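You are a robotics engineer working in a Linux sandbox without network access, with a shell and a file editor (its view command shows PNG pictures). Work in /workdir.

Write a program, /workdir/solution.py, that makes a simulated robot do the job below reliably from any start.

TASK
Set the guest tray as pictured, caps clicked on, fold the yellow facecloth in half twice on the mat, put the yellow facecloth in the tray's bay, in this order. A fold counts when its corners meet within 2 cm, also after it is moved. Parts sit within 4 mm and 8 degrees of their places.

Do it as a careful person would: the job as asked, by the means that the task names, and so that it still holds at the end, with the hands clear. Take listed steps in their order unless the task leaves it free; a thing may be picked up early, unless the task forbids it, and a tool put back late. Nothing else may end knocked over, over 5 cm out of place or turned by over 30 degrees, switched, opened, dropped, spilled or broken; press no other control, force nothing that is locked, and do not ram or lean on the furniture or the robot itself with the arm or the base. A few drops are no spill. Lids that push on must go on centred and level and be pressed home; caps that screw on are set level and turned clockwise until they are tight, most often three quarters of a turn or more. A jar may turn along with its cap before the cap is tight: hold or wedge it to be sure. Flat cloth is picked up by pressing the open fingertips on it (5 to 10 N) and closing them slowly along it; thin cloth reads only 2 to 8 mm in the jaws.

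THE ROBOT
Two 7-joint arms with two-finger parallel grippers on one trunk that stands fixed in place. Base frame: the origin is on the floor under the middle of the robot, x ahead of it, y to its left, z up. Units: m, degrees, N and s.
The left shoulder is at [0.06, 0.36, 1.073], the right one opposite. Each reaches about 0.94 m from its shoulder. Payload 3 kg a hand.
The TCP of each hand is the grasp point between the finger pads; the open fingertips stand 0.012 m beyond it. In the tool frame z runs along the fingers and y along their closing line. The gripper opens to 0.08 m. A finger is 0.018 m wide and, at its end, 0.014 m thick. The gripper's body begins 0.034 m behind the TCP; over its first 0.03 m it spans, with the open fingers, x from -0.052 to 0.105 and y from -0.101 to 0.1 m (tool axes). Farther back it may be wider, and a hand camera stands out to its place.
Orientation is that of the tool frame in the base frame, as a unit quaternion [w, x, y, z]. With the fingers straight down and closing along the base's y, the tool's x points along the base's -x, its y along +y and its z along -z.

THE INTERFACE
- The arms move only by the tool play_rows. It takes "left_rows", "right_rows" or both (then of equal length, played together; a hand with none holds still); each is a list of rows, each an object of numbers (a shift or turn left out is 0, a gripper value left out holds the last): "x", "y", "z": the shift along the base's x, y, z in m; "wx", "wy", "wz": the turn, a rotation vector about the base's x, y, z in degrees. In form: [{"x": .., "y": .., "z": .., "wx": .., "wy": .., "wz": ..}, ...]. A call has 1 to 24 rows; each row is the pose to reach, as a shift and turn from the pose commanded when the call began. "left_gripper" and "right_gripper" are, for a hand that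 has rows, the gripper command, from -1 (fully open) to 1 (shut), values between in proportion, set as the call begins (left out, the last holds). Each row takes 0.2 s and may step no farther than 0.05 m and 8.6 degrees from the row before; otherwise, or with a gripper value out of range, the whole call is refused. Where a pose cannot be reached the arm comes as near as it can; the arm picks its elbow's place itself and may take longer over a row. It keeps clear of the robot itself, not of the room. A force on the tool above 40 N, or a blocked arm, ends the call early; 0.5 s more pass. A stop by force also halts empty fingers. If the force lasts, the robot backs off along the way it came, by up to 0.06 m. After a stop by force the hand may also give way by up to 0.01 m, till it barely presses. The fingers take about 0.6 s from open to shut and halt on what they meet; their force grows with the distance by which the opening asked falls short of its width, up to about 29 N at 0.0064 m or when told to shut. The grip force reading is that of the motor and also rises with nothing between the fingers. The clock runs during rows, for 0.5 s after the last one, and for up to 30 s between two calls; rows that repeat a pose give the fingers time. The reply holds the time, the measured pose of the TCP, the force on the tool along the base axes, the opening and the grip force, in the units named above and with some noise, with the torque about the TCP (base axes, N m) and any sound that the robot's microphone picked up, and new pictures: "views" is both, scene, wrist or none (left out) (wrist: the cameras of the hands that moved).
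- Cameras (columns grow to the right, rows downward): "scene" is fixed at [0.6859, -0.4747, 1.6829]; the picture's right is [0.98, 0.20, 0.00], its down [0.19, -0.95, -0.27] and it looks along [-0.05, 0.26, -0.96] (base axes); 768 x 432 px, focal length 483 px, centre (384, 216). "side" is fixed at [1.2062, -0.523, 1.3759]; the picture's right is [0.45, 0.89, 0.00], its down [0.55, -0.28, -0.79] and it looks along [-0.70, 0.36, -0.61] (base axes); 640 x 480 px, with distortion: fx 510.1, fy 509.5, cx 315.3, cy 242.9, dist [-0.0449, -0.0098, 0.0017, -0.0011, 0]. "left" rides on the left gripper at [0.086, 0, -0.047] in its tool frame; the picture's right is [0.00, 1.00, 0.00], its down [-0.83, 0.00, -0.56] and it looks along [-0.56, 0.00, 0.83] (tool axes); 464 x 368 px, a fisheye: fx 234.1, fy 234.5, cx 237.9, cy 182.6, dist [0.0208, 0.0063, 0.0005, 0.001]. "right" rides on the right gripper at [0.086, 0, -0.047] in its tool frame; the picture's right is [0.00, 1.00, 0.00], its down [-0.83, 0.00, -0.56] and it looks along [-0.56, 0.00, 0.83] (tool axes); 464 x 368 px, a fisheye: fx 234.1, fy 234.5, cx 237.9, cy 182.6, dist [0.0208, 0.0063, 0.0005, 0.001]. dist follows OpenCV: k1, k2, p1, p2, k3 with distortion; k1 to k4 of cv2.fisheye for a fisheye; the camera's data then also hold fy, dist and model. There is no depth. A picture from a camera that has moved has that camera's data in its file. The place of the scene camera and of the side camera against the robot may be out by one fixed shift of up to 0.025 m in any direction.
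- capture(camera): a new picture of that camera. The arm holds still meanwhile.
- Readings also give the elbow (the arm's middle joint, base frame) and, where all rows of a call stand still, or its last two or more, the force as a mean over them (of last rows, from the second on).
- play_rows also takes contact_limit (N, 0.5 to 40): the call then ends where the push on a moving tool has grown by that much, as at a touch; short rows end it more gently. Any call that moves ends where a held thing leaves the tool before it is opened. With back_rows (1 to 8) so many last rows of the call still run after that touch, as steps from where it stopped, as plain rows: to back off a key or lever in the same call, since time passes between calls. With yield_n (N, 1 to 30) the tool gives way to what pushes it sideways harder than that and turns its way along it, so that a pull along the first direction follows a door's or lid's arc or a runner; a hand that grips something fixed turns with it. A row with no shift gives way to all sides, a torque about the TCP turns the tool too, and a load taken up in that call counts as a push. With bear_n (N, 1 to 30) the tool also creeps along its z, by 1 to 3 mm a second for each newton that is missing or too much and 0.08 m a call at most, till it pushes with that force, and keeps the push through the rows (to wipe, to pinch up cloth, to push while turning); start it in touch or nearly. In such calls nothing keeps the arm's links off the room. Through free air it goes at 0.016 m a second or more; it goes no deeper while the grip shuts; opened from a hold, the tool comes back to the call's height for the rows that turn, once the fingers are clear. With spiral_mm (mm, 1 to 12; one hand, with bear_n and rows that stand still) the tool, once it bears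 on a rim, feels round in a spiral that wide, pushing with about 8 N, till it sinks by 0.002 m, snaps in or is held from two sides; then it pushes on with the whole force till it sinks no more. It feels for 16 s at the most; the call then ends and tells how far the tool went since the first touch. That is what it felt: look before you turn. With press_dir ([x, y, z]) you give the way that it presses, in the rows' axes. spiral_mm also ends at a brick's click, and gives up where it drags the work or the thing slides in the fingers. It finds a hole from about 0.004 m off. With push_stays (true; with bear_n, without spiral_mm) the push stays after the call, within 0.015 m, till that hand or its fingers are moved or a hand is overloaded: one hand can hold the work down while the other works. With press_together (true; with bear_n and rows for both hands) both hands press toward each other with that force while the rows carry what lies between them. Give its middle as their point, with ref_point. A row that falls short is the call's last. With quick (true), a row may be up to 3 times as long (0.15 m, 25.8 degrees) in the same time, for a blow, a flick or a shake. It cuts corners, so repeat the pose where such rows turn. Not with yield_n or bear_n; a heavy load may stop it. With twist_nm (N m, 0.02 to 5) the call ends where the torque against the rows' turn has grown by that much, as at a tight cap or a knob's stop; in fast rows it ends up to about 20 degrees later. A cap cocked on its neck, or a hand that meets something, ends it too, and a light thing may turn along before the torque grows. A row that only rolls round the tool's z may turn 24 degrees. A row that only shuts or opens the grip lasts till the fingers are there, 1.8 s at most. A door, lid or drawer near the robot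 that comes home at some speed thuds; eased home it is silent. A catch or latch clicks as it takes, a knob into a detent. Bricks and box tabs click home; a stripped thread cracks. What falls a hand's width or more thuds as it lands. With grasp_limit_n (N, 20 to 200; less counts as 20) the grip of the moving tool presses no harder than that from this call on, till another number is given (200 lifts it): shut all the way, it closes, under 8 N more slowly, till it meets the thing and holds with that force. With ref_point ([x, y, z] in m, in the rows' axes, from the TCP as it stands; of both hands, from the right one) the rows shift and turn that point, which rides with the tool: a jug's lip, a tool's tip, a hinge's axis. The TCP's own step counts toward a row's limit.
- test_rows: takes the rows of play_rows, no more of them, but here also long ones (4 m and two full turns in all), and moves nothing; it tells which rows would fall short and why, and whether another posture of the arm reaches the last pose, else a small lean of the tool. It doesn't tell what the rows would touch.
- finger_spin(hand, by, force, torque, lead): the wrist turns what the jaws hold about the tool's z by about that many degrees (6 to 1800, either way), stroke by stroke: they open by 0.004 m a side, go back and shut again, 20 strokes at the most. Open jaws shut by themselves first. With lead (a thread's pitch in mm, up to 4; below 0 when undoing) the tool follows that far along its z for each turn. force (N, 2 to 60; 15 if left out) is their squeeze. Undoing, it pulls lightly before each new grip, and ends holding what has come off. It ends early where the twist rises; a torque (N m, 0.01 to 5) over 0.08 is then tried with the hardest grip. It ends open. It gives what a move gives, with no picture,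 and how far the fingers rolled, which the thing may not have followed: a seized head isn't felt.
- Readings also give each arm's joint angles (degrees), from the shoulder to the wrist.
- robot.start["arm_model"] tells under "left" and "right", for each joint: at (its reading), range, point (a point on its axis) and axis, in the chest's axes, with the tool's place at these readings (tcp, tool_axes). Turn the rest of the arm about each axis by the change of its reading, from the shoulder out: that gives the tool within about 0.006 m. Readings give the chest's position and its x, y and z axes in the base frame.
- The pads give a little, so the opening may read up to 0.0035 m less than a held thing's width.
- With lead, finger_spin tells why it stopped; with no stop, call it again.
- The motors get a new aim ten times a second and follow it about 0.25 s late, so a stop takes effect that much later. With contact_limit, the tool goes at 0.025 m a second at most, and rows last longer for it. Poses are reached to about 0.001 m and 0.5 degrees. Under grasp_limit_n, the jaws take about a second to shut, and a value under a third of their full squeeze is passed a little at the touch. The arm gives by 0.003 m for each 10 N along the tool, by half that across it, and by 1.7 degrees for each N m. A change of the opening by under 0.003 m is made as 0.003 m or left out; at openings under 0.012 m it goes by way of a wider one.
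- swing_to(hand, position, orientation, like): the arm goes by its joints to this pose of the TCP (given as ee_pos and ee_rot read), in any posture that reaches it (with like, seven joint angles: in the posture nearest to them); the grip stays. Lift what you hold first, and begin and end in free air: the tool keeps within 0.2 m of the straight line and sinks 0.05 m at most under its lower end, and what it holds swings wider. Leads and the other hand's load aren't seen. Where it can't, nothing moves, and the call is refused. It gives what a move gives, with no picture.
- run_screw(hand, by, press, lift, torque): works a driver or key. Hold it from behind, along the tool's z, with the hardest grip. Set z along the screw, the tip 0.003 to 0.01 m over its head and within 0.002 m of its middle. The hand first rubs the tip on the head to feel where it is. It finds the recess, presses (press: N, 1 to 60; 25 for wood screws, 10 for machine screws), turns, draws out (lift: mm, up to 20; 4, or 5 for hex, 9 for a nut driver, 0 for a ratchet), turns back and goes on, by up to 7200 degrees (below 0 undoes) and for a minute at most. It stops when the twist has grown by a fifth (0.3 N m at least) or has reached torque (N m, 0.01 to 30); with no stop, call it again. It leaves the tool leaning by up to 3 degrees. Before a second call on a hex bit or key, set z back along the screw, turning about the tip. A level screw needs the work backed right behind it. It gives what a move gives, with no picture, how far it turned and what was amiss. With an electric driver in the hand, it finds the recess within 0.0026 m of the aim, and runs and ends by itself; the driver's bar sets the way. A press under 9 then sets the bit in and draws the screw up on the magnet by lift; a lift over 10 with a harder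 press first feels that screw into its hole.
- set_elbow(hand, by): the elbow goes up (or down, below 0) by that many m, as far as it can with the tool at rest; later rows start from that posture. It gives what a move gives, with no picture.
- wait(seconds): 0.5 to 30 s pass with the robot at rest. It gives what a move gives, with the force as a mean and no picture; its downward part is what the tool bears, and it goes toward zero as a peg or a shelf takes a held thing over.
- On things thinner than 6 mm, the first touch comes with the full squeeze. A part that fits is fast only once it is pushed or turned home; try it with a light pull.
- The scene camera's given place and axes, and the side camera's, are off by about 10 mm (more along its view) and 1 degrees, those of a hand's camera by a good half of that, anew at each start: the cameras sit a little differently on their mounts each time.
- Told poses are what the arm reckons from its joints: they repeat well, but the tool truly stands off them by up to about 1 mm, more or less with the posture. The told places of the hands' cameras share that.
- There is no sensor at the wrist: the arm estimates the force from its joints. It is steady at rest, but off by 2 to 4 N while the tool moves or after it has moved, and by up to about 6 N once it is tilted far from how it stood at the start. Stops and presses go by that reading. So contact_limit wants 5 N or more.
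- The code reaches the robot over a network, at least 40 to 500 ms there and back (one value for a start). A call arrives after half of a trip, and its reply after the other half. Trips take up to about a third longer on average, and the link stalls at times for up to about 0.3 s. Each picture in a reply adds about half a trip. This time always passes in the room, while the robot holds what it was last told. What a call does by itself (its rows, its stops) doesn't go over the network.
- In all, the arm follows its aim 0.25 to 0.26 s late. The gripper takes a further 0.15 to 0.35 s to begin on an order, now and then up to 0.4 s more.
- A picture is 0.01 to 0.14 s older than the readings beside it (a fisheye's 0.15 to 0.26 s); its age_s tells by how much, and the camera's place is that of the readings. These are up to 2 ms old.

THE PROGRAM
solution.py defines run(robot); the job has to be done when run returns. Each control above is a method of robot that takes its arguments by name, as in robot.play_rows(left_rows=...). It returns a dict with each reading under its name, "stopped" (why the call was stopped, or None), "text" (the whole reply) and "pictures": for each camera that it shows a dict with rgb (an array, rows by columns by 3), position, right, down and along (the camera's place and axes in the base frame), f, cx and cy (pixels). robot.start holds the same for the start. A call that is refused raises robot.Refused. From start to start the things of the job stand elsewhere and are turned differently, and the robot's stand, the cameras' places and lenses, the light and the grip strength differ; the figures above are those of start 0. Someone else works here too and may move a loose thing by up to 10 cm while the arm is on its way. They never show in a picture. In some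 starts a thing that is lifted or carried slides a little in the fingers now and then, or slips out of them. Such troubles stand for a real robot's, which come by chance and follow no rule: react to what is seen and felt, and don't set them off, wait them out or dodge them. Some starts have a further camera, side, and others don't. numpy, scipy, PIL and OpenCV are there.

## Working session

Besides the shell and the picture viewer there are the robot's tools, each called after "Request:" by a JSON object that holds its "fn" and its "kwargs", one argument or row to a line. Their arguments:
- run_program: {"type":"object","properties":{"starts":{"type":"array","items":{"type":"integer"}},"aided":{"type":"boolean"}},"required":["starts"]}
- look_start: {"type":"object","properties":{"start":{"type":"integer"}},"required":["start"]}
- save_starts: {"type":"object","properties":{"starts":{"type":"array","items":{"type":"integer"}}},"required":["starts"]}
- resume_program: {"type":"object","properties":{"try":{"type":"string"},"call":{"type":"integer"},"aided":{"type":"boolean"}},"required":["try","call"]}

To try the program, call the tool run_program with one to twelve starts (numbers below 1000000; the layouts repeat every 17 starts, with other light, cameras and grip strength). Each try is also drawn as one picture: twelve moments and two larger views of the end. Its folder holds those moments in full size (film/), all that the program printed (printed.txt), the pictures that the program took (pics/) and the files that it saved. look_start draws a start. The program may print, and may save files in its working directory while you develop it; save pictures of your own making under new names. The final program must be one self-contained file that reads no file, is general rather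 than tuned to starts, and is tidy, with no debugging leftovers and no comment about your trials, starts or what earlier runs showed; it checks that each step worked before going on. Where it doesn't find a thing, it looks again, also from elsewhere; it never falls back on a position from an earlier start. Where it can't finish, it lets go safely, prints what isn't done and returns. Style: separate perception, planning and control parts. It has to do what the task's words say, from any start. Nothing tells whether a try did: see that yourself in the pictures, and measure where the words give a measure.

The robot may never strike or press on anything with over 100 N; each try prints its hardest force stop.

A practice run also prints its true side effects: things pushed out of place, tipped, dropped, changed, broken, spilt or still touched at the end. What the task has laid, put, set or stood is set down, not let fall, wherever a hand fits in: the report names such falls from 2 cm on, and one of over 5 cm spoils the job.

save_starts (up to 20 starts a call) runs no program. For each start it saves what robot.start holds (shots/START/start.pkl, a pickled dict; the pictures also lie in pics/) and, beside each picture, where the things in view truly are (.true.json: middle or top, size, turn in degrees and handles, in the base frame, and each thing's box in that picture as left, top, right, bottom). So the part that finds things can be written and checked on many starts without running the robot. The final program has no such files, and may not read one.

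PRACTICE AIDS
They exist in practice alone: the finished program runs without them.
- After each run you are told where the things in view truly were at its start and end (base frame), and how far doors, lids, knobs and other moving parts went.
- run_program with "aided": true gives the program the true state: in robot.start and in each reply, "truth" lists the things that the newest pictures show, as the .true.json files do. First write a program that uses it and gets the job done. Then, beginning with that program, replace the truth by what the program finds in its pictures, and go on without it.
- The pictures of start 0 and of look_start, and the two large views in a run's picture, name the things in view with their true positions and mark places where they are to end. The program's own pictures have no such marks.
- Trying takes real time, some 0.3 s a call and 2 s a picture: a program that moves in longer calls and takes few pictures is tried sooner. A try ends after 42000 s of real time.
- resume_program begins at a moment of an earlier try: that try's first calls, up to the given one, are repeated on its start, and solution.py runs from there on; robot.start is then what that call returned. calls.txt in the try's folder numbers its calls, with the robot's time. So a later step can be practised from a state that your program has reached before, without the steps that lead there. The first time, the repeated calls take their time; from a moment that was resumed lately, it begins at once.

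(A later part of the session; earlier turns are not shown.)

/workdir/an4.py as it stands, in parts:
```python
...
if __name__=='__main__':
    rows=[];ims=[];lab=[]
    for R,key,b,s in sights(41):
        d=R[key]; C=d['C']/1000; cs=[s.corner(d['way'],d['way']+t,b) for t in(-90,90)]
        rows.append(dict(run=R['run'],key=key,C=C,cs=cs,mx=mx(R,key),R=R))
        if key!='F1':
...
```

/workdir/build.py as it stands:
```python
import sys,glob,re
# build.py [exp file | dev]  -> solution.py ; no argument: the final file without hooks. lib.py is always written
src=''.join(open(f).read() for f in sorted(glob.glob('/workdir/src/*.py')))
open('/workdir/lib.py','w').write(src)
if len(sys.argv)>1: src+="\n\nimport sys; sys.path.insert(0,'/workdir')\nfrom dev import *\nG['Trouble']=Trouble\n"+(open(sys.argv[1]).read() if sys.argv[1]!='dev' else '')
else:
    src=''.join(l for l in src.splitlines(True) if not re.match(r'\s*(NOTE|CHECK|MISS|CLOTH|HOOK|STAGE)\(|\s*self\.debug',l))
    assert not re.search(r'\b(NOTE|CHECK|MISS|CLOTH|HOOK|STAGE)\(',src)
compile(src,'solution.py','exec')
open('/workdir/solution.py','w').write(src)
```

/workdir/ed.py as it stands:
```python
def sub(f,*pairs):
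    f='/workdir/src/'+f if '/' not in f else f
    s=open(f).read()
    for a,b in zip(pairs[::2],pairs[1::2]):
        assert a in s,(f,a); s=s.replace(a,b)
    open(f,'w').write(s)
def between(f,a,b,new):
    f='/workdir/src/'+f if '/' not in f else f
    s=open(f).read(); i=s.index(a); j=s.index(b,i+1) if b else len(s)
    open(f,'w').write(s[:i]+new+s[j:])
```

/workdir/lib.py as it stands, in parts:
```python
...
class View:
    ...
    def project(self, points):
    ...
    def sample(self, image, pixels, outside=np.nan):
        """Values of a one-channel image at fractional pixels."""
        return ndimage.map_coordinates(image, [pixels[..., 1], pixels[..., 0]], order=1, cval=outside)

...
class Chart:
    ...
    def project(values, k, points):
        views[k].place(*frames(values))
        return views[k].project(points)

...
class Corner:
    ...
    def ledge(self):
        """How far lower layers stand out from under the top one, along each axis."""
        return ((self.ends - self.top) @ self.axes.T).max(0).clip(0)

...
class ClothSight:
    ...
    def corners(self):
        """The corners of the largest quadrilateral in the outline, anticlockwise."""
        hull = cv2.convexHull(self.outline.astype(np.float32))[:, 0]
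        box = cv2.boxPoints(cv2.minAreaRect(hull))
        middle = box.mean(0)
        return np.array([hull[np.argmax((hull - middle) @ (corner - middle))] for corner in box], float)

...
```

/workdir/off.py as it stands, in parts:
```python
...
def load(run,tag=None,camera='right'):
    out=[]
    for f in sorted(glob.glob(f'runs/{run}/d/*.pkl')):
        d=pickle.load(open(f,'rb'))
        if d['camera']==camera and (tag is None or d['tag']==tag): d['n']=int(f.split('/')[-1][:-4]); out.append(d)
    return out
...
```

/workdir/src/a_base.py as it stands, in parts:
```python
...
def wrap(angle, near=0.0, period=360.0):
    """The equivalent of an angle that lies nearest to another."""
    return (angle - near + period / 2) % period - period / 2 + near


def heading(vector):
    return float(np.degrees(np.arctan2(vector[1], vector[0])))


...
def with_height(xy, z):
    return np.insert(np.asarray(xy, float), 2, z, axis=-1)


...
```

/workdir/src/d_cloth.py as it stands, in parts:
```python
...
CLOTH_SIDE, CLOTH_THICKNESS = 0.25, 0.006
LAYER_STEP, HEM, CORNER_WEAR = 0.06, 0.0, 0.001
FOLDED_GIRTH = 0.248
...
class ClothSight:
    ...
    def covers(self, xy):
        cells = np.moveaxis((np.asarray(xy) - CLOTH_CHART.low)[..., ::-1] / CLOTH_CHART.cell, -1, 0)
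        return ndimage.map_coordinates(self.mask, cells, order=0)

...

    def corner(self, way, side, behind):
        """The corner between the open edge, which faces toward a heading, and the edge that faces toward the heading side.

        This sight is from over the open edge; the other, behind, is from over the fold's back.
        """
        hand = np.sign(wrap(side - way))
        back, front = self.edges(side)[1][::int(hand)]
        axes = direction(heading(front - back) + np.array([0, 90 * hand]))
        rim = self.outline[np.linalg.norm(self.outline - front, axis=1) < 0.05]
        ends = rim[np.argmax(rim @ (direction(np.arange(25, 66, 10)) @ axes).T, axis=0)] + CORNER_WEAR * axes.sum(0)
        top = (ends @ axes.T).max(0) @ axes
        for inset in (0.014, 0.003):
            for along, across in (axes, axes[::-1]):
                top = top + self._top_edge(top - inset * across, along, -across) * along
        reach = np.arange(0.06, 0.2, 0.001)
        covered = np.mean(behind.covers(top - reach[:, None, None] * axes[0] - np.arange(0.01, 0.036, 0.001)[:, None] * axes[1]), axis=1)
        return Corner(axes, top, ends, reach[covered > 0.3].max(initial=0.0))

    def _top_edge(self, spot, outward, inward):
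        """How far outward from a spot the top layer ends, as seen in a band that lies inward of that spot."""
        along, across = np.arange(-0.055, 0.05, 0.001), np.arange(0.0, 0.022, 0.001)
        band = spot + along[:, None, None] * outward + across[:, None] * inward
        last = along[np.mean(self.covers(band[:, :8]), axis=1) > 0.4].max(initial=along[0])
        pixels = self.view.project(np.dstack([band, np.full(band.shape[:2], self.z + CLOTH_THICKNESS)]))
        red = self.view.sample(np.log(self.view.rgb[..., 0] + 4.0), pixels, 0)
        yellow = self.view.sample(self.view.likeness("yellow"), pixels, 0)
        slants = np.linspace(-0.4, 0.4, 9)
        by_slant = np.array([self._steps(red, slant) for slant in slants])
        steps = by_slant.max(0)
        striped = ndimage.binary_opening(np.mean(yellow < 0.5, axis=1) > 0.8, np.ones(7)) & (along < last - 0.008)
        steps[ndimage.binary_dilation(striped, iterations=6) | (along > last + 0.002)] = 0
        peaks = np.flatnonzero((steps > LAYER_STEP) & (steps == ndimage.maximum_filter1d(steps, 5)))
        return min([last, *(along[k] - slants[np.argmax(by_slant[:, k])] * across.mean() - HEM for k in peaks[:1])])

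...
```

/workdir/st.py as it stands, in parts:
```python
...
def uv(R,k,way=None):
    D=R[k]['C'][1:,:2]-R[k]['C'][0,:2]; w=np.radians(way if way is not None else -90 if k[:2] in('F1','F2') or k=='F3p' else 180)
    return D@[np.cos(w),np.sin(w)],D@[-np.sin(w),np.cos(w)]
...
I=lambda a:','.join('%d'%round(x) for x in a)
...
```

View /workdir/v/a.png

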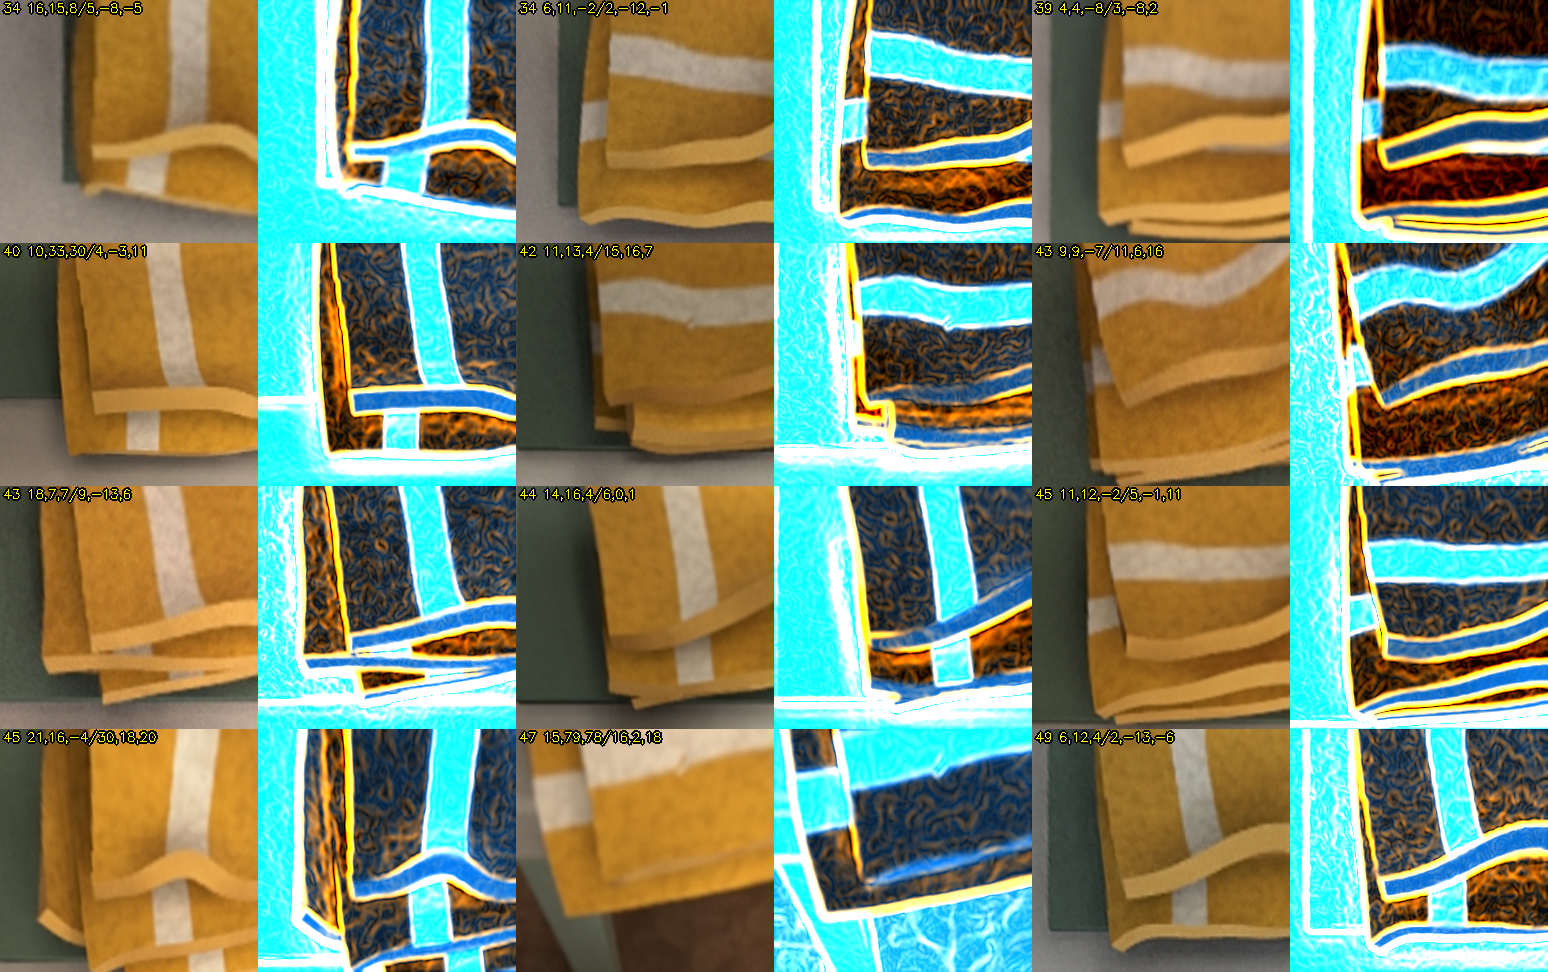

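```bash
cd /workdir && python - <<'E'
from ed import *
between('d_cloth.py','    def _top_edge(self',None,'''    def _top_edge(self, view, spot, outward, inward):
        """How far outward from a spot the top layer ends: at the first step down in brightness, in a band that lies inward of it."""
        along, across = np.arange(-0.05, 0.05, 0.0005), np.arange(0.0, 0.03, 0.0005)
        band = spot + along[:, None, None] * outward + across[:, None] * inward
        last = along[self.covers(band[:, :30]).any(axis=1)].max(initial=along[0])
        pixels = view.project(with_height(band, self.z + CLOTH_THICKNESS))
        red, blue = (view.sample(np.log(view.rgb[..., channel] + 4.0), pixels, 0) for channel in (0, 2))
        pale = ndimage.gaussian_filter(red - blue, 2) - view.grey.sum() < STRIPE_TINT
        plain = ~ndimage.binary_dilation(pale & (along < last - 0.003)[:, None], iterations=4)
        fall = -ndimage.gaussian_filter1d(red, 1.5, axis=0, order=1)
        slants = np.linspace(-0.45, 0.45, 19)
        by_slant = np.array([self._steps(fall, plain, slant) for slant in slants])
        steps = by_slant.max(0) * (along < last + 0.002)
        self.debug = along, steps
        peaks = np.flatnonzero((steps > LAYER_STEP) & (steps == ndimage.maximum_filter1d(steps, 11)))
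        return min([last, *(along[k] - slants[np.argmax(by_slant[:, k])] * across.mean() for k in peaks[:1])])

    @staticmethod
    def _steps(fall, plain, slant):
        """How sharply the plain cloth in a band darkens at each point of its length, across lines with that slant."""
        rows, columns = np.indices(fall.shape)
        total, share = (ndimage.map_coordinates(1.0 * image, [rows + slant * (columns - columns.mean()), columns], order=1).mean(1)
                        for image in (fall.clip(-0.025, 0.025) * plain, plain))
        profile = total / np.sqrt(share + 0.05)
        return profile - ndimage.median_filter(profile, 21).clip(0)
''')
sub('d_cloth.py','LAYER_STEP, HEM, CORNER_WEAR = 0.06, 0.0, 0.001','LAYER_STEP, STRIPE_TINT, CORNER_WEAR = 0.006, 0.7, 0.001',
 'self._top_edge(top - inset','self._top_edge(close, top - inset','def corner(self, way, side, behind):','def corner(self, way, side, behind, close):')
E
python build.py dev; sed -i "s/s.corner(d\['way'\],d\['way'\]+t,b)/s.corner(d['way'],d['way']+t,b,s.view)/; s/^    rows=\[\];ims/    lib.LAYER_STEP=float(sys.argv[1]); rows=[];ims/" an4.py; for t in .008 .006 .0045; do ./py an4.py $t; done
```

```text
22
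('F1',) 61 [-2.96  0.01] [2.26 1.86] [3 2]
('F1',) 61 [-1.85  2.6 ] [1.35 2.39] [6 6]
('F2',) 55 [-0.17  1.34] [1.73 2.73] [6 9]
('F3', 'F4') 88 [-0.96  0.77] [1.56 2.13] [2 9]
36
('F1',) 61 [-3.23 -0.62] [2.03 1.9 ] [6 8]
('F1',) 61 [-1.88  2.1 ] [1.62 2.76] [5 7]
('F2',) 55 [-1.24  1.31] [3.36 3.3 ] [13 16]
('F3', 'F4') 88 [-1.07  0.17] [1.58 1.78] [ 5 13]
68
('F1',) 61 [-5.99 -0.32] [6.98 3.99] [29 22]
('F1',) 61 [-3.    1.36] [1.98 2.86] [14 13]
('F2',) 55 [-12.83  -4.96] [18.62 20.5 ] [44 45]
('F3', 'F4') 88 [-1.47 -0.29] [2.01 2.7 ] [14 27]
```

```bash
cd /workdir && sed -i "s/rows.append(dict(run=R\['run'\],/rows.append(dict(outline=s.outline,run=R['run'],/" an4.py && ./py an4.py .009 && cat > an6.py <<'E'
from off import *
from st import *
rows=pickle.load(open('/tmp/corners.pkl','rb'))
def fit(nm,X,y):
    X=np.column_stack([X,np.ones(len(y))]); w=np.ones(len(y))
    for _ in range(10): c=np.linalg.lstsq(X*w[:,None],y*w,rcond=None)[0]; e=y-X@c; w=1/np.sqrt(np.maximum(abs(e)/4,1))
    print(nm,c.round(2),'mad %.1f sd %.1f of %.1f'%(1.48*np.median(abs(e)),e.std(),y.std()))
for j,(k,b) in enumerate(((2,3),(1,0))):
    S=[r for r in rows if r['key']=='F1']; y=np.array([(r['C'][b]-r['C'][k])[:2]@r['cs'][j].axes[0] for r in S])*1000; L=np.array([r['cs'][j].length for r in S])*1000; le=np.array([r['cs'][j].ledge[0] for r in S])*1000
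    print('F1',j,np.median(y+2*L),1.48*np.median(abs(y+2*L-np.median(y+2*L))),'ledge err',np.percentile(le-y.clip(0),[10,50,90])); fit('  short',np.c_[L-125,le],y)
for keys in(('F2',),('F3','F4')):
    S=[r for r in rows if r['key'] in keys and r['mx']<42]; c=[r['cs'][0] for r in S]
    D=np.array([(r['C'][:,:2]-r['C'][3,:2])@r['cs'][0].axes.T for r in S])*1000
    L=np.array([x.length for x in c])*1000-125; le=np.array([x.ledge for x in c])*1000; g=np.array([x.gap for x in c])*1000; m=np.array([r['mx'] for r in S])
    W=np.array([-((r['outline']-x.top)@x.axes[1])[(r['outline']-x.top)@x.axes[0]>-.04].min() for r,x in zip(S,c)])*1000-125
    print(keys,len(S),'ledge err',np.percentile(le-D.max(1),[10,50,90],axis=0).T.ravel())
    sh=(D[:,0]+D[:,1]-D[:,2])/2
    fit('shift u',np.c_[L,le[:,0]],sh[:,0]); fit('shift v',np.c_[W,le[:,1]],sh[:,1]); fit('u1',np.c_[L,le[:,0]],D[:,0,0]); fit('v1',np.c_[W,le[:,1]],D[:,0,1])
    if len(keys)>1:
        for i in np.argsort(g):
            if g[i]<23: print(S[i]['run'][9:],S[i]['key'],'l%d'%(S[i]['R']['par']['lag']*100),'gap %.0f true %.0f'%(g[i],m[i]),'*'*int(m[i]>20),'ledge',I(le[i]),'L %d W %d'%(L[i],W[i]),I(D[i,:3,0]),'/',I(D[i,:3,1]))
E
./py an6.py
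```

```text
24
('F1',) 61 [-2.4   0.01] [2.07 1.91] [3 5]
('F1',) 61 [-1.71  2.64] [1.55 2.37] [7 3]
('F2',) 55 [-0.24  2.06] [1.62 3.8 ] [ 6 10]
('F3', 'F4') 88 [-0.96  0.96] [1.56 2.3 ] [ 1 10]
F1 0 240.49440325867306 4.562594969351406 ledge err [0.   0.95 3.85]
  short [-1.87 -1.61 -8.23] mad 3.2 sd 5.2 of 11.0
F1 1 246.47107848111224 6.945313555633383 ledge err [-5.59 -3.11  2.25]
  short [-0.45  0.41  2.49] mad 1.9 sd 3.5 of 7.5
('F2',) 52 ledge err [ -8.93  -2.12   0.45 -13.06  -3.79  -0.75]
shift u [-1.22 -0.34  2.63] mad 4.6 sd 6.6 of 10.3
shift v [-1.   -0.66  1.82] mad 3.3 sd 5.5 of 7.2
u1 [-1.11  0.19 -3.35] mad 4.8 sd 6.7 of 10.6
v1 [-0.85 -0.08  5.86] mad 4.9 sd 6.2 of 8.8
('F3', 'F4') 83 ledge err [-4.18 -0.26  1.41 -5.55 -0.92  1.32]
shift u [-0.68  0.36 -6.55] mad 4.5 sd 6.3 of 10.8
shift v [-0.62 -0.62 -4.44] mad 4.3 sd 5.9 of 6.8
u1 [ -1.1    0.58 -10.12] mad 4.8 sd 4.9 of 13.9
v1 [-0.79 -0.02 -1.43] mad 6.3 sd 6.5 of 9.1
40 F3 l6 gap 3 true 38 * ledge 0,0 L 17 W 5 -25,5,3 / 7,-16,8
47 F3 l3 gap 5 true 16  ledge 4,0 L -4 W 9 -2,5,2 / -9,-13,3
34 F4 l6 gap 6 true 40 * ledge 2,6 L -5 W 12 -8,9,0 / -19,-29,10
49 F4 l12 gap 7 true 32 * ledge 6,0 L -6 W 20 6,7,4 / -19,-27,5
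45 F3 l12 gap 8 true 26 * ledge 8,3 L -6 W -1 7,8,-3 / 7,-18,5
47 F4 l3 gap 9 true 15  ledge 0,9 L -5 W -6 -3,4,2 / -3,-7,8
49 F3 l12 gap 10 true 31 * ledge 6,9 L -6 W 8 5,7,4 / -12,-21,10
34 F3 l6 gap 10 true 28 * ledge 9,5 L 2 W 6 -7,-2,11 / -15,-19,6
49 F3 l12 gap 11 true 17  ledge 10,3 L -14 W 4 15,8,12 / -9,-13,2
44 F3 l6 gap 11 true 17  ledge 11,4 L 3 W -10 -3,6,11 / -9,-12,1
49 F3 l9 gap 11 true 15  ledge 9,8 L 0 W -5 -5,7,8 / 1,-6,8
50 F3 l3 gap 11 true 22 * ledge 11,9 L 2 W -8 -6,11,8 / 13,1,7
49 F4 l9 gap 12 true 15  ledge 11,6 L 1 W -7 -4,8,10 / 3,-4,7
49 F4 l9 gap 12 true 28 * ledge 7,3 L -6 W 8 -3,-20,3 / -13,-17,-1
49 F4 l12 gap 13 true 15  ledge 2,13 L -10 W -6 7,1,5 / 2,-2,12
49 F3 l9 gap 13 true 32 * ledge 11,0 L -6 W 9 8,-16,11 / -14,-19,-2
45 F3 l3 gap 13 true 11  ledge 13,0 L -10 W -2 9,8,10 / 1,-1,4
40 F4 l6 gap 13 true 38 * ledge 9,9 L 6 W -3 -17,12,10 / 11,-14,10
44 F4 l6 gap 13 true 15  ledge 13,0 L 0 W -6 4,13,15 / -1,-5,3
50 F4 l3 gap 14 true 15  ledge 13,0 L -10 W 7 11,10,15 / -3,-7,1
34 F3 l6 gap 14 true 39 * ledge 0,14 L 2 W 0 -15,5,0 / -6,-23,16
47 F3 l12 gap 14 true 18  ledge 14,0 L -13 W 6 15,14,14 / -8,-11,-1
39 F3 l3 gap 14 true 15  ledge 14,0 L -2 W 6 8,10,14 / -3,-9,3
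43 F4 l12 gap 14 true 16  ledge 14,3 L -7 W -5 13,16,15 / 8,0,5
44 F3 l6 gap 14 true 17  ledge 14,0 L 0 W -3 5,14,15 / -6,-10,1
42 F4 l9 gap 14 true 14  ledge 14,0 L -5 W 3 7,8,13 / -2,-5,6
40 F3 l9 gap 14 true 33 * ledge 0,14 L 9 W -9 -24,-11,9 / 18,9,14
50 F3 l9 gap 14 true 29 * ledge 14,0 L 2 W 4 -12,-9,16 / 2,1,1
45 F3 l12 gap 14 true 41 * ledge 0,13 L 2 W -10 -23,-39,-2 / 4,-5,13
44 F3 l6 gap 15 true 27 * ledge 9,13 L 8 W -11 -11,11,11 / 0,1,15
42 F3 l9 gap 15 true 15  ledge 15,3 L -6 W -1 8,9,14 / -2,-6,4
39 F3 l6 gap 15 true 24 * ledge 5,14 L 0 W -4 -15,-3,6 / 1,-6,13
50 F4 l9 gap 15 true 19  ledge 15,0 L -4 W 3 1,-4,15 / 1,0,2
44 F3 l9 gap 15 true 17  ledge 14,0 L -2 W 2 11,14,16 / -6,-9,-3
40 F4 l9 gap 15 true 23 * ledge 12,12 L -4 W -10 -13,-7,10 / 12,6,13
45 F3 l3 gap 15 true 16  ledge 10,13 L -5 W -11 1,6,10 / 0,-3,12
44 F4 l9 gap 16 true 15  ledge 15,0 L -3 W 1 7,12,15 / -2,-7,-3
39 F4 l3 gap 16 true 16  ledge 15,0 L -2 W 6 7,10,15 / 0,-5,6
44 F4 l6 gap 16 true 27 * ledge 15,0 L 5 W 9 -6,15,16 / -7,-5,9
42 F4 l9 gap 16 true 26 * ledge 16,1 L -11 W 5 15,21,14 / -7,-14,6
47 F4 l12 gap 16 true 13  ledge 14,0 L -7 W 8 8,9,13 / 0,-6,-1
34 F4 l12 gap 16 true 33 * ledge 0,15 L 3 W -13 -27,-28,-3 / -6,-3,16
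50 F3 l12 gap 16 true 15  ledge 15,6 L -5 W -6 7,11,14 / 3,-6,6
50 F3 l3 gap 16 true 22 * ledge 16,0 L -13 W 6 17,13,15 / -14,-14,-1
34 F3 l12 gap 17 true 34 * ledge 0,16 L 11 W -12 -29,-28,-4 / -7,-2,16
34 F4 l3 gap 17 true 22 * ledge 8,17 L -10 W -6 10,-5,2 / 8,-2,19
45 F4 l12 gap 17 true 31 * ledge 10,3 L -8 W 8 10,9,-2 / -7,-27,2
44 F4 l3 gap 18 true 20 * ledge 17,3 L -6 W -8 3,2,18 / -6,-11,1
44 F3 l6 gap 18 true 39 * ledge 0,17 L 15 W -17 -32,1,-3 / 12,-9,16
42 F3 l9 gap 18 true 22 * ledge 13,14 L -12 W -10 12,20,12 / 4,-6,14
44 F3 l3 gap 18 true 28 * ledge 18,0 L 3 W 5 -9,-5,16 / -11,-13,0
45 F4 l3 gap 18 true 18  ledge 11,16 L -5 W -12 3,7,10 / 3,1,14
44 F4 l6 gap 18 true 33 * ledge 0,17 L 8 W -18 -24,2,-2 / 14,-8,17
43 F3 l9 gap 18 true 18  ledge 18,3 L -8 W -5 11,14,18 / 1,-10,-1
50 F3 l6 gap 19 true 18  ledge 19,4 L -11 W 1 11,12,18 / 3,1,3
39 F4 l12 gap 20 true 21 * ledge 18,0 L -17 W 12 17,10,12 / -5,-18,1
40 F4 l3 gap 20 true 21 * ledge 19,0 L -5 W 1 13,15,20 / -2,-8,-5
34 F3 l3 gap 20 true 22 * ledge 13,13 L -13 W -2 14,-2,4 / 2,-7,14
39 F4 l6 gap 20 true 20 * ledge 13,18 L -7 W -10 -5,4,13 / 8,-2,16
45 F3 l12 gap 21 true 35 * ledge 10,19 L -14 W -6 9,25,15 / 17,-15,1
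45 F3 l12 gap 22 true 24 * ledge 22,1 L -10 W 0 18,19,23 / -3,-7,-2
43 F3 l12 gap 22 true 25 * ledge 22,2 L -15 W -6 22,19,15 / 11,4,9
45 F4 l12 gap 22 true 22 * ledge 22,0 L -9 W 1 12,17,21 / 0,-5,-3
43 F3 l12 gap 22 true 22 * ledge 21,5 L -13 W -6 14,20,8 / 7,-7,3
```

```bash
cd /workdir && cat > an7.py <<'E'
from off import *
from st import *
rows=pickle.load(open('/tmp/corners.pkl','rb'))
for lag in(.03,.06,.09,.12):
    S=[r for r in rows if r['key']=='F3' and r['R']['par']['lag']==lag]
    A=np.array([[*(r['outline'].min(0)-[.27,.08])*1000,*(r['outline'].max(0)-[.27,.08])*1000,wrap(heading(r['cs'][0].axes[0])-180),*(r['C'][0,:2]-[.27,.08])*1000,*(r['R']['F3c']['C'][0]-[270,80,0]),*(np.array(uv(r['R'],'F3'))-uv(r['R'],'F2')).ravel()] for r in S])
    print(lag,len(S),'med',I(np.median(A,0)),' sd',I(A.std(0)))
    if lag>.07:
        for a in A: print('     ',I(a[:4]),'rot',I(a[4:5]),'L1',I(a[5:7]),'before release',I(a[7:10]),'d',I(a[10:13]),'/',I(a[13:]))
E
./py an7.py
```

```text
0.03 16 med -74,-68,63,71,-3,-64,60,-64,60,11,-5,-8,-8,-1,-1,-8  sd 6,5,9,4,3,11,4,11,4,4,13,11,11,3,3,6
0.06 11 med -72,-69,69,70,-6,-52,55,-52,55,11,-2,4,-1,2,-1,-6  sd 5,7,5,3,4,11,6,11,6,1,9,8,8,5,9,6
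0.09 11 med -75,-67,62,67,2,-66,56,-66,56,11,-8,-5,-11,1,3,-6  sd 7,7,7,4,3,9,5,9,5,5,10,10,12,2,3,5
      -87,-69,54,68 rot 2 L1 -57,64 before release -57,64,12 d 3,0,-7 / 6,8,9
      -83,-72,53,65 rot 5 L1 -81,52 before release -80,52,11 d -12,-9,-25 / 0,2,-6
      -74,-82,65,65 rot 6 L1 -68,55 before release -68,55,14 d -10,-6,-13 / 2,3,-5
      -69,-67,64,64 rot 2 L1 -64,54 before release -62,54,11 d -8,-1,0 / 0,3,-6
      -75,-67,62,66 rot -1 L1 -68,56 before release -68,56,11 d -8,-5,-9 / 2,0,-8
      -72,-58,64,70 rot 3 L1 -66,64 before release -66,64,11 d -5,-3,-11 / 1,3,-6
      -68,-60,66,68 rot 2 L1 -63,61 before release -62,60,11 d -11,-10,-15 / -3,-3,-8
      -85,-61,49,74 rot 5 L1 -84,63 before release -84,64,29 d -21,-14,-16 / 6,3,2
      -82,-64,51,71 rot -1 L1 -76,55 before release -76,55,11 d -35,-35,-38 / 1,-5,-10
      -72,-75,68,60 rot -1 L1 -55,51 before release -55,51,11 d 1,1,7 / 2,-1,-12
      -89,-70,55,67 rot 5 L1 -63,61 before release -63,61,11 d -6,-5,-5 / -1,5,-2
0.12 12 med -80,-64,58,72,4,-75,59,-75,59,12,-11,-9,-12,0,-1,-6  sd 7,7,7,3,4,7,12,7,12,5,7,8,8,3,5,6
      -93,-68,65,73 rot 6 L1 -65,39 before release -63,36,14 d -10,-8,-6 / -6,-8,-11
      -81,-74,57,71 rot -1 L1 -83,49 before release -83,49,21 d -21,-18,-22 / -1,2,-9
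      -79,-56,55,69 rot -1 L1 -80,71 before release -80,71,11 d -13,-16,-15 / -3,-4,-4
      -83,-64,52,69 rot 5 L1 -78,60 before release -78,60,11 d -9,-7,-4 / 4,4,-4
      -79,-64,58,68 rot 3 L1 -76,59 before release -76,59,11 d -9,-6,-16 / -1,1,-14
      -78,-70,56,73 rot 8 L1 -80,60 before release -80,60,14 d -3,2,2 / 1,1,-2
      -91,-59,51,74 rot 3 L1 -71,61 before release -71,61,11 d -30,-29,-26 / 5,8,6
      -83,-65,61,78 rot 3 L1 -71,71 before release -72,70,24 d -6,-11,-6 / 2,-2,-4
      -69,-62,62,74 rot 4 L1 -72,57 before release -72,57,11 d -11,-8,-11 / -3,-5,-9
      -83,-69,53,71 rot 4 L1 -86,48 before release -86,48,26 d -13,-14,-18 / 2,2,-4
      -77,-82,74,74 rot 11 L1 -75,30 before release -75,30,11 d -13,-5,-11 / 2,-2,-9
      -71,-55,68,71 rot 0 L1 -64,67 before release -64,68,13 d -6,-9,-13 / -3,-8,-18
```

```bash
cd /workdir && wc -l src/* && cat src/i_cloth.py
```

```text
   151 src/a_base.py
   105 src/a_kit.py
   185 src/b_view.py
   433 src/c_find.py
   175 src/d_cloth.py
   390 src/e_plan.py
   230 src/e_plan2.py
   143 src/f_rig.py
   195 src/g_worker.py
   251 src/h_tray.py
   213 src/i_cloth.py
    32 src/j_run.py
  2503 total


# ======================================================================================
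# The job: spreading and folding the cloth
# ======================================================================================

EMPTY_WIDTH, CLOTH_GRIP = 0.0015, 29
SLIDE_PRESS, ROUNDS = 6, 3
NEAT, MEETING, SPOILT, TUCKED = 0.0155, 0.0195, 0.045, 0.121


class Folder:
    """Opens the heap of cloth out on the mat, folds it twice and lays it in the bay."""

    def __init__(self, worker):
        self.worker, self.rig, self.scene = worker, worker.rig, worker.scene
        self.planner = ClothPlanner(self.scene, {side: Arm(self.rig.shoulder(side), side) for side in HANDED}, left_rest(self.rig))

    def follow(self, stations, **options):
        """Take the hands through the stations. Returns why they stopped, or None."""
        return self.rig.move_both(self.planner.routes(stations), **options)

    def can(self, poses, stations):
        """Whether the hands can get to a pinch and go on through these stations."""
        stations = self.planner.approach(poses) + stations
        return self.planner.is_clear(stations) and self.rig.can(self.planner.routes(stations))

    def look(self, spot=LAY_TO[:2] + [0.09, 0], height=0.35, yaw=None, z=0.009):
        """The whole cloth, from straight above that spot or else from higher up."""
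        for spot, height, yaw in ((spot, height, yaw), (spot, 0.42, None), ((0.15, -0.03), 0.42, 10), ((-0.05, -0.1), 0.42, 130)):
            yaw = self.worker.arm.outward(np.array(spot)) + 50 if yaw is None else yaw
            view = self.worker.look_overhead(spot, height, yaw)
            if self.scene.see_cloth(view) and (sight := ClothSight(view, z)).is_whole():
                return sight
        raise Trouble("the cloth was not found")

    def pinch(self, poses, nip, above=0.004):
        """Come down to just above the poses, press the open fingertips on the cloth and shut them.

        Returns False if the way was blocked.
        """
        over = self.planner.routes(self.planner.approach(poses)[:-1])
        if (self.worker.go(over["right"][0], nip.opening)
                or (len(poses) == 2 and self.rig.move("left", over["left"][-1], opening=nip.opening))
                or self.rig.move_both({side: [at_height(poses[side], 0.085)] for side in poses})
                or self.rig.move_both({side: [raised(poses[side], above)] for side in poses}, step=0.015)):
            return False
        self.press_and_shut(poses, above + nip.layers * 0.004, nip)
        return True

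    def press_and_shut(self, sides, depth, nip):
        self.rig.stay(sides, 5 + int(depth / 0.004), bear_n=nip.press)
        if nip.sweep:
            start = self.worker.pose
            end = start + pose(nip.sweep * direction(start[3] + 90 * np.sign(start[5])), 0, 0)
            self.rig.play({HAND: line(start, end, 4)}, {HAND: 0.0}, bear_n=nip.press, grasp_limit_n=CLOTH_GRIP)
        self.rig.stay(sides, 4 if nip.sweep else 8, 0.0, bear_n=nip.press, grasp_limit_n=CLOTH_GRIP)
        self.rig.stay(sides, 1)
        NOTE("pinched", *[(side, self.rig.width(side), round(float(self.rig.pose(side)[2]), 4)) for side in sides])

    def pinch_again(self, poses, toward):
        """Let the hands that caught nothing pinch once more, wider and a little nearer to a spot."""
        empty = [side for side in poses if not self.holds([side])]
        inward = {side: poses[side] + pose(0.007 * direction(heading(toward - poses[side][:2])), 0, 0) for side in empty}
        if not self.rig.move_both({side: [at_height(poses[side], 0.04), at_height(inward[side], 0.036)] for side in empty},
                                  {side: 0.06 for side in empty}, hold=2):
            self.press_and_shut(empty, 0.02, ONE_LAYER)

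    def holds(self, sides):
        return all(EMPTY_WIDTH < self.rig.width(side) < 0.03 for side in sides)

    def release(self, sides, way=None):
        """Let go and rise. Drawing the fingers off toward a heading unrolls the pinched hem."""
        self.rig.grip(sides, 0.03 if way is not None else 0.06)
        stations = [{side: self.rig.pose(side) for side in sides}]
        if way is not None:
            stations = [{side: now + pose(0.035 * direction(way), 0.008, 0) for side, now in stations[0].items()}]
        self.follow(stations + [{side: raised(now, 0.05) for side, now in stations[0].items()}], step=0.02)
        if len(sides) == 2:
            self.follow([{side: at_height(now, OVER_BOARD) for side, now in stations[0].items()}])
            rest_left_arm(self.rig)

    def spread(self):
        """Hang the cloth up and lay it down again until it lies flat. Returns how it is seen then."""
        released = None
        for attempt in range(25):
            NOTE("look", attempt)
            sight = self.look()
            CLOTH("sight", sight)
            if sight.is_flat() and box_distance(*sight.corners.T, MAT_HALF).max() < 0.015:
                if (plan := self.planner.folding(sight, FIRST_FOLD)) and self.can(*plan):
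                    return sight
                NOTE("flat but no fold", plan is None)
            released = self.open_out(sight, self.planner.opening_grips(sight, min(0.03 * attempt, 0.4), released))
        raise Trouble("the cloth would not lie flat")

    def open_out(self, sight, grips):
        """Take the first grip that the arms can manage, hang the cloth from it and lay it down across the mat.

        Returns the spots where two hands let go of it, or None.
        """
        poses = next((poses for poses in grips[:25] if self.can(poses, self.planner.hanging(poses))), None)
        if poses is None:
            return self.fetch(sight)
        NOTE("grip", *[(side, p.round(3).tolist()) for side, p in poses.items()])
        NOTE("rank", [g is poses for g in grips].index(True))
        if self.pinch(poses, ONE_LAYER, 0.027) and not self.holds(poses):
            self.pinch_again(poses, sight.outline.mean(0))
        if not self.holds(poses):
            self.release(poses)
            return None
        self.follow(self.planner.hanging(poses))
        span = self.stretch() if len(poses) == 2 else None
        CLOTH("hang")
        self.follow(self.planner.laying(span), step=0.03)
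        released = {side: self.rig.pose(side)[:2] for side in poses}
        self.release(poses, 180 if span else heading(np.subtract(LAY_TO_ONE, LAY_FROM_ONE)))
        return released if span else None

    def fetch(self, sight):
        """Take the cloth by its middle and put it on the middle of the mat."""
        plan = self.planner.fetching(self.look(sight.middle, 0.3))
        if plan is None:
            raise Trouble("the cloth is out of reach")
        poses, stations = plan
        if self.pinch(poses, BUNCH, 0.025) and self.holds(poses):
            self.follow(stations, step=0.03)
        self.release(poses)

    def stretch(self):
        """Draw the hands apart until the cloth between them is taut. Returns the span at which it just sags."""
        def span():
            return length((self.rig.pose("left") - self.rig.pose("right"))[:2])

        self.follow(self.planner.stretching(span() + 0.004), step=0.004)
        self.follow(self.planner.stretching(EDGE_SPAN), step=0.005, contact_limit=6)
        NOTE("span", span(), self.rig.width("left"), self.rig.width("right"))
        return span() - 0.005

    def fold(self, sight, fold):
        """Carry the flap over and square it up. Returns how the cloth is seen then, or None if the fold failed."""
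        plan = self.planner.folding(sight, fold)
        if plan is None or not self.can(*plan):
            NOTE("no fold plan", plan is None)
            return None
        poses, arc = plan
        CLOTH("before")
        carried = self.pinch(poses, fold.nip) and self.holds(poses) and not self.follow(arc, step=0.02, hold=1)
        self.release(poses, fold.way if carried else None)
        return self.square_up(fold, fold.way, sight.edges(fold.way)[1].mean(0), MAT_TOP)

    def square_up(self, fold, way, edge, ground):
        """Slide the top of a fold until its corners meet. Its open edge lies about there, facing toward a heading.

        Returns how the cloth is seen then, or None if sliding does not help.
        """
        surface = ground + fold.layers * CLOTH_THICKNESS
        for slides_left in (2, 1, 0):
            NOTE("back", fold.layers // 2 + (ground > MAT_TOP))
            behind = self.look(edge - 0.12 * direction(way), 0.27, way + 180, (ground + 2 * surface) / 3)
            NOTE("folded", fold.layers // 2 + (ground > MAT_TOP))
            sight = self.look(edge + 0.02 * direction(way), 0.27, way + 180, (ground + 2 * surface) / 3)
            CLOTH("fold%d" % (fold.layers // 2 + (ground > MAT_TOP)), sight)
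            if not sight.is_folded(fold, way):
                return None
            flaps = {way + turn: sight.flap(way, way + turn, behind) for turn in fold.sides}
            NOTE("flaps", *[np.round([flap.top, flap.whole, flap.gap], 3) * 1000 for flap in flaps.values()])
            NOTE("M across", fold.layers == 4 and [round(1000 * v) for f in [sight.flap(way - 90, way, sight)] for v in (f.top, f.whole)])
            if any(flap.whole < TUCKED or abs(flap.short) > SPOILT for flap in flaps.values()):
                return None
            uneven = {side: flap for side, flap in flaps.items() if flap.gap > NEAT and abs(flap.short) > 0.006}
            if not uneven or not slides_left:
                return sight if all(flap.gap < MEETING for flap in flaps.values()) else None
            for side, flap in uneven.items():
                spot = flap.at(flap.top - (0.028 if flap.short > 0 else 0.06)) - 0.008 * direction(side)
                self.slide(spot, flap.short * direction(flap.way), surface)

    def slide(self, xy, shift, surface):
        """Draw the top layer along under the shut fingertips."""
        hand_pose = self.planner.pinch(HAND, [pose(xy, surface + 0.008, yaw) for yaw in range(0, 360, 30)])[1]
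        if hand_pose is None or self.worker.go(raised(hand_pose, 0.05), 0.0):
            return
        self.rig.move(HAND, raised(hand_pose, 0.002), step=0.012)
        self.rig.stay([HAND], 5, bear_n=SLIDE_PRESS)
        NOTE("slide", shift, self.worker.pose[2] - surface, self.rig.force(HAND))
        self.rig.move(HAND, self.worker.pose + pose(shift, 0, 0), step=0.003, hold=1, bear_n=SLIDE_PRESS)
        self.worker.rise(0.04)

    def stow(self, sight):
        """Lay the folded cloth into the bay. Tells whether it lies there with its corners together."""
        plan = self.planner.stowing(sight)
        if plan is None or not self.can(*plan):
            NOTE("no stow plan", plan is None)
            return False
        poses, stations = plan
        carried = self.pinch(poses, FOUR_LAYERS) and self.holds(poses) and not self.follow(stations, step=0.015)
        self.release(poses)
        sight = carried and self.square_up(SECOND_FOLD, self.scene.tray.yaw + 180, self.scene.tray([-0.06, 0.01, 0])[:2], TRAY_FLOOR)
        if sight:
            outline = self.scene.tray.local(np.column_stack([sight.outline, np.zeros(len(sight.outline))]))
            NOTE("in bay", outline.min(0), outline.max(0))
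        return bool(sight) and np.abs(outline[:, :2]).max() < TRAY_HALF_WIDTH + 0.003

    def fold_and_stow(self):
        """Do both folds and stow the cloth, beginning afresh whenever a step has spoilt it."""
        for _ in range(ROUNDS):
            NOTE("round")
            sight = self.spread()
            for fold in (FIRST_FOLD, SECOND_FOLD):
                sight = sight and self.fold(sight, fold)
            if sight and self.stow(sight):
                return
        raise Trouble("the cloth is not folded and in the bay")
```

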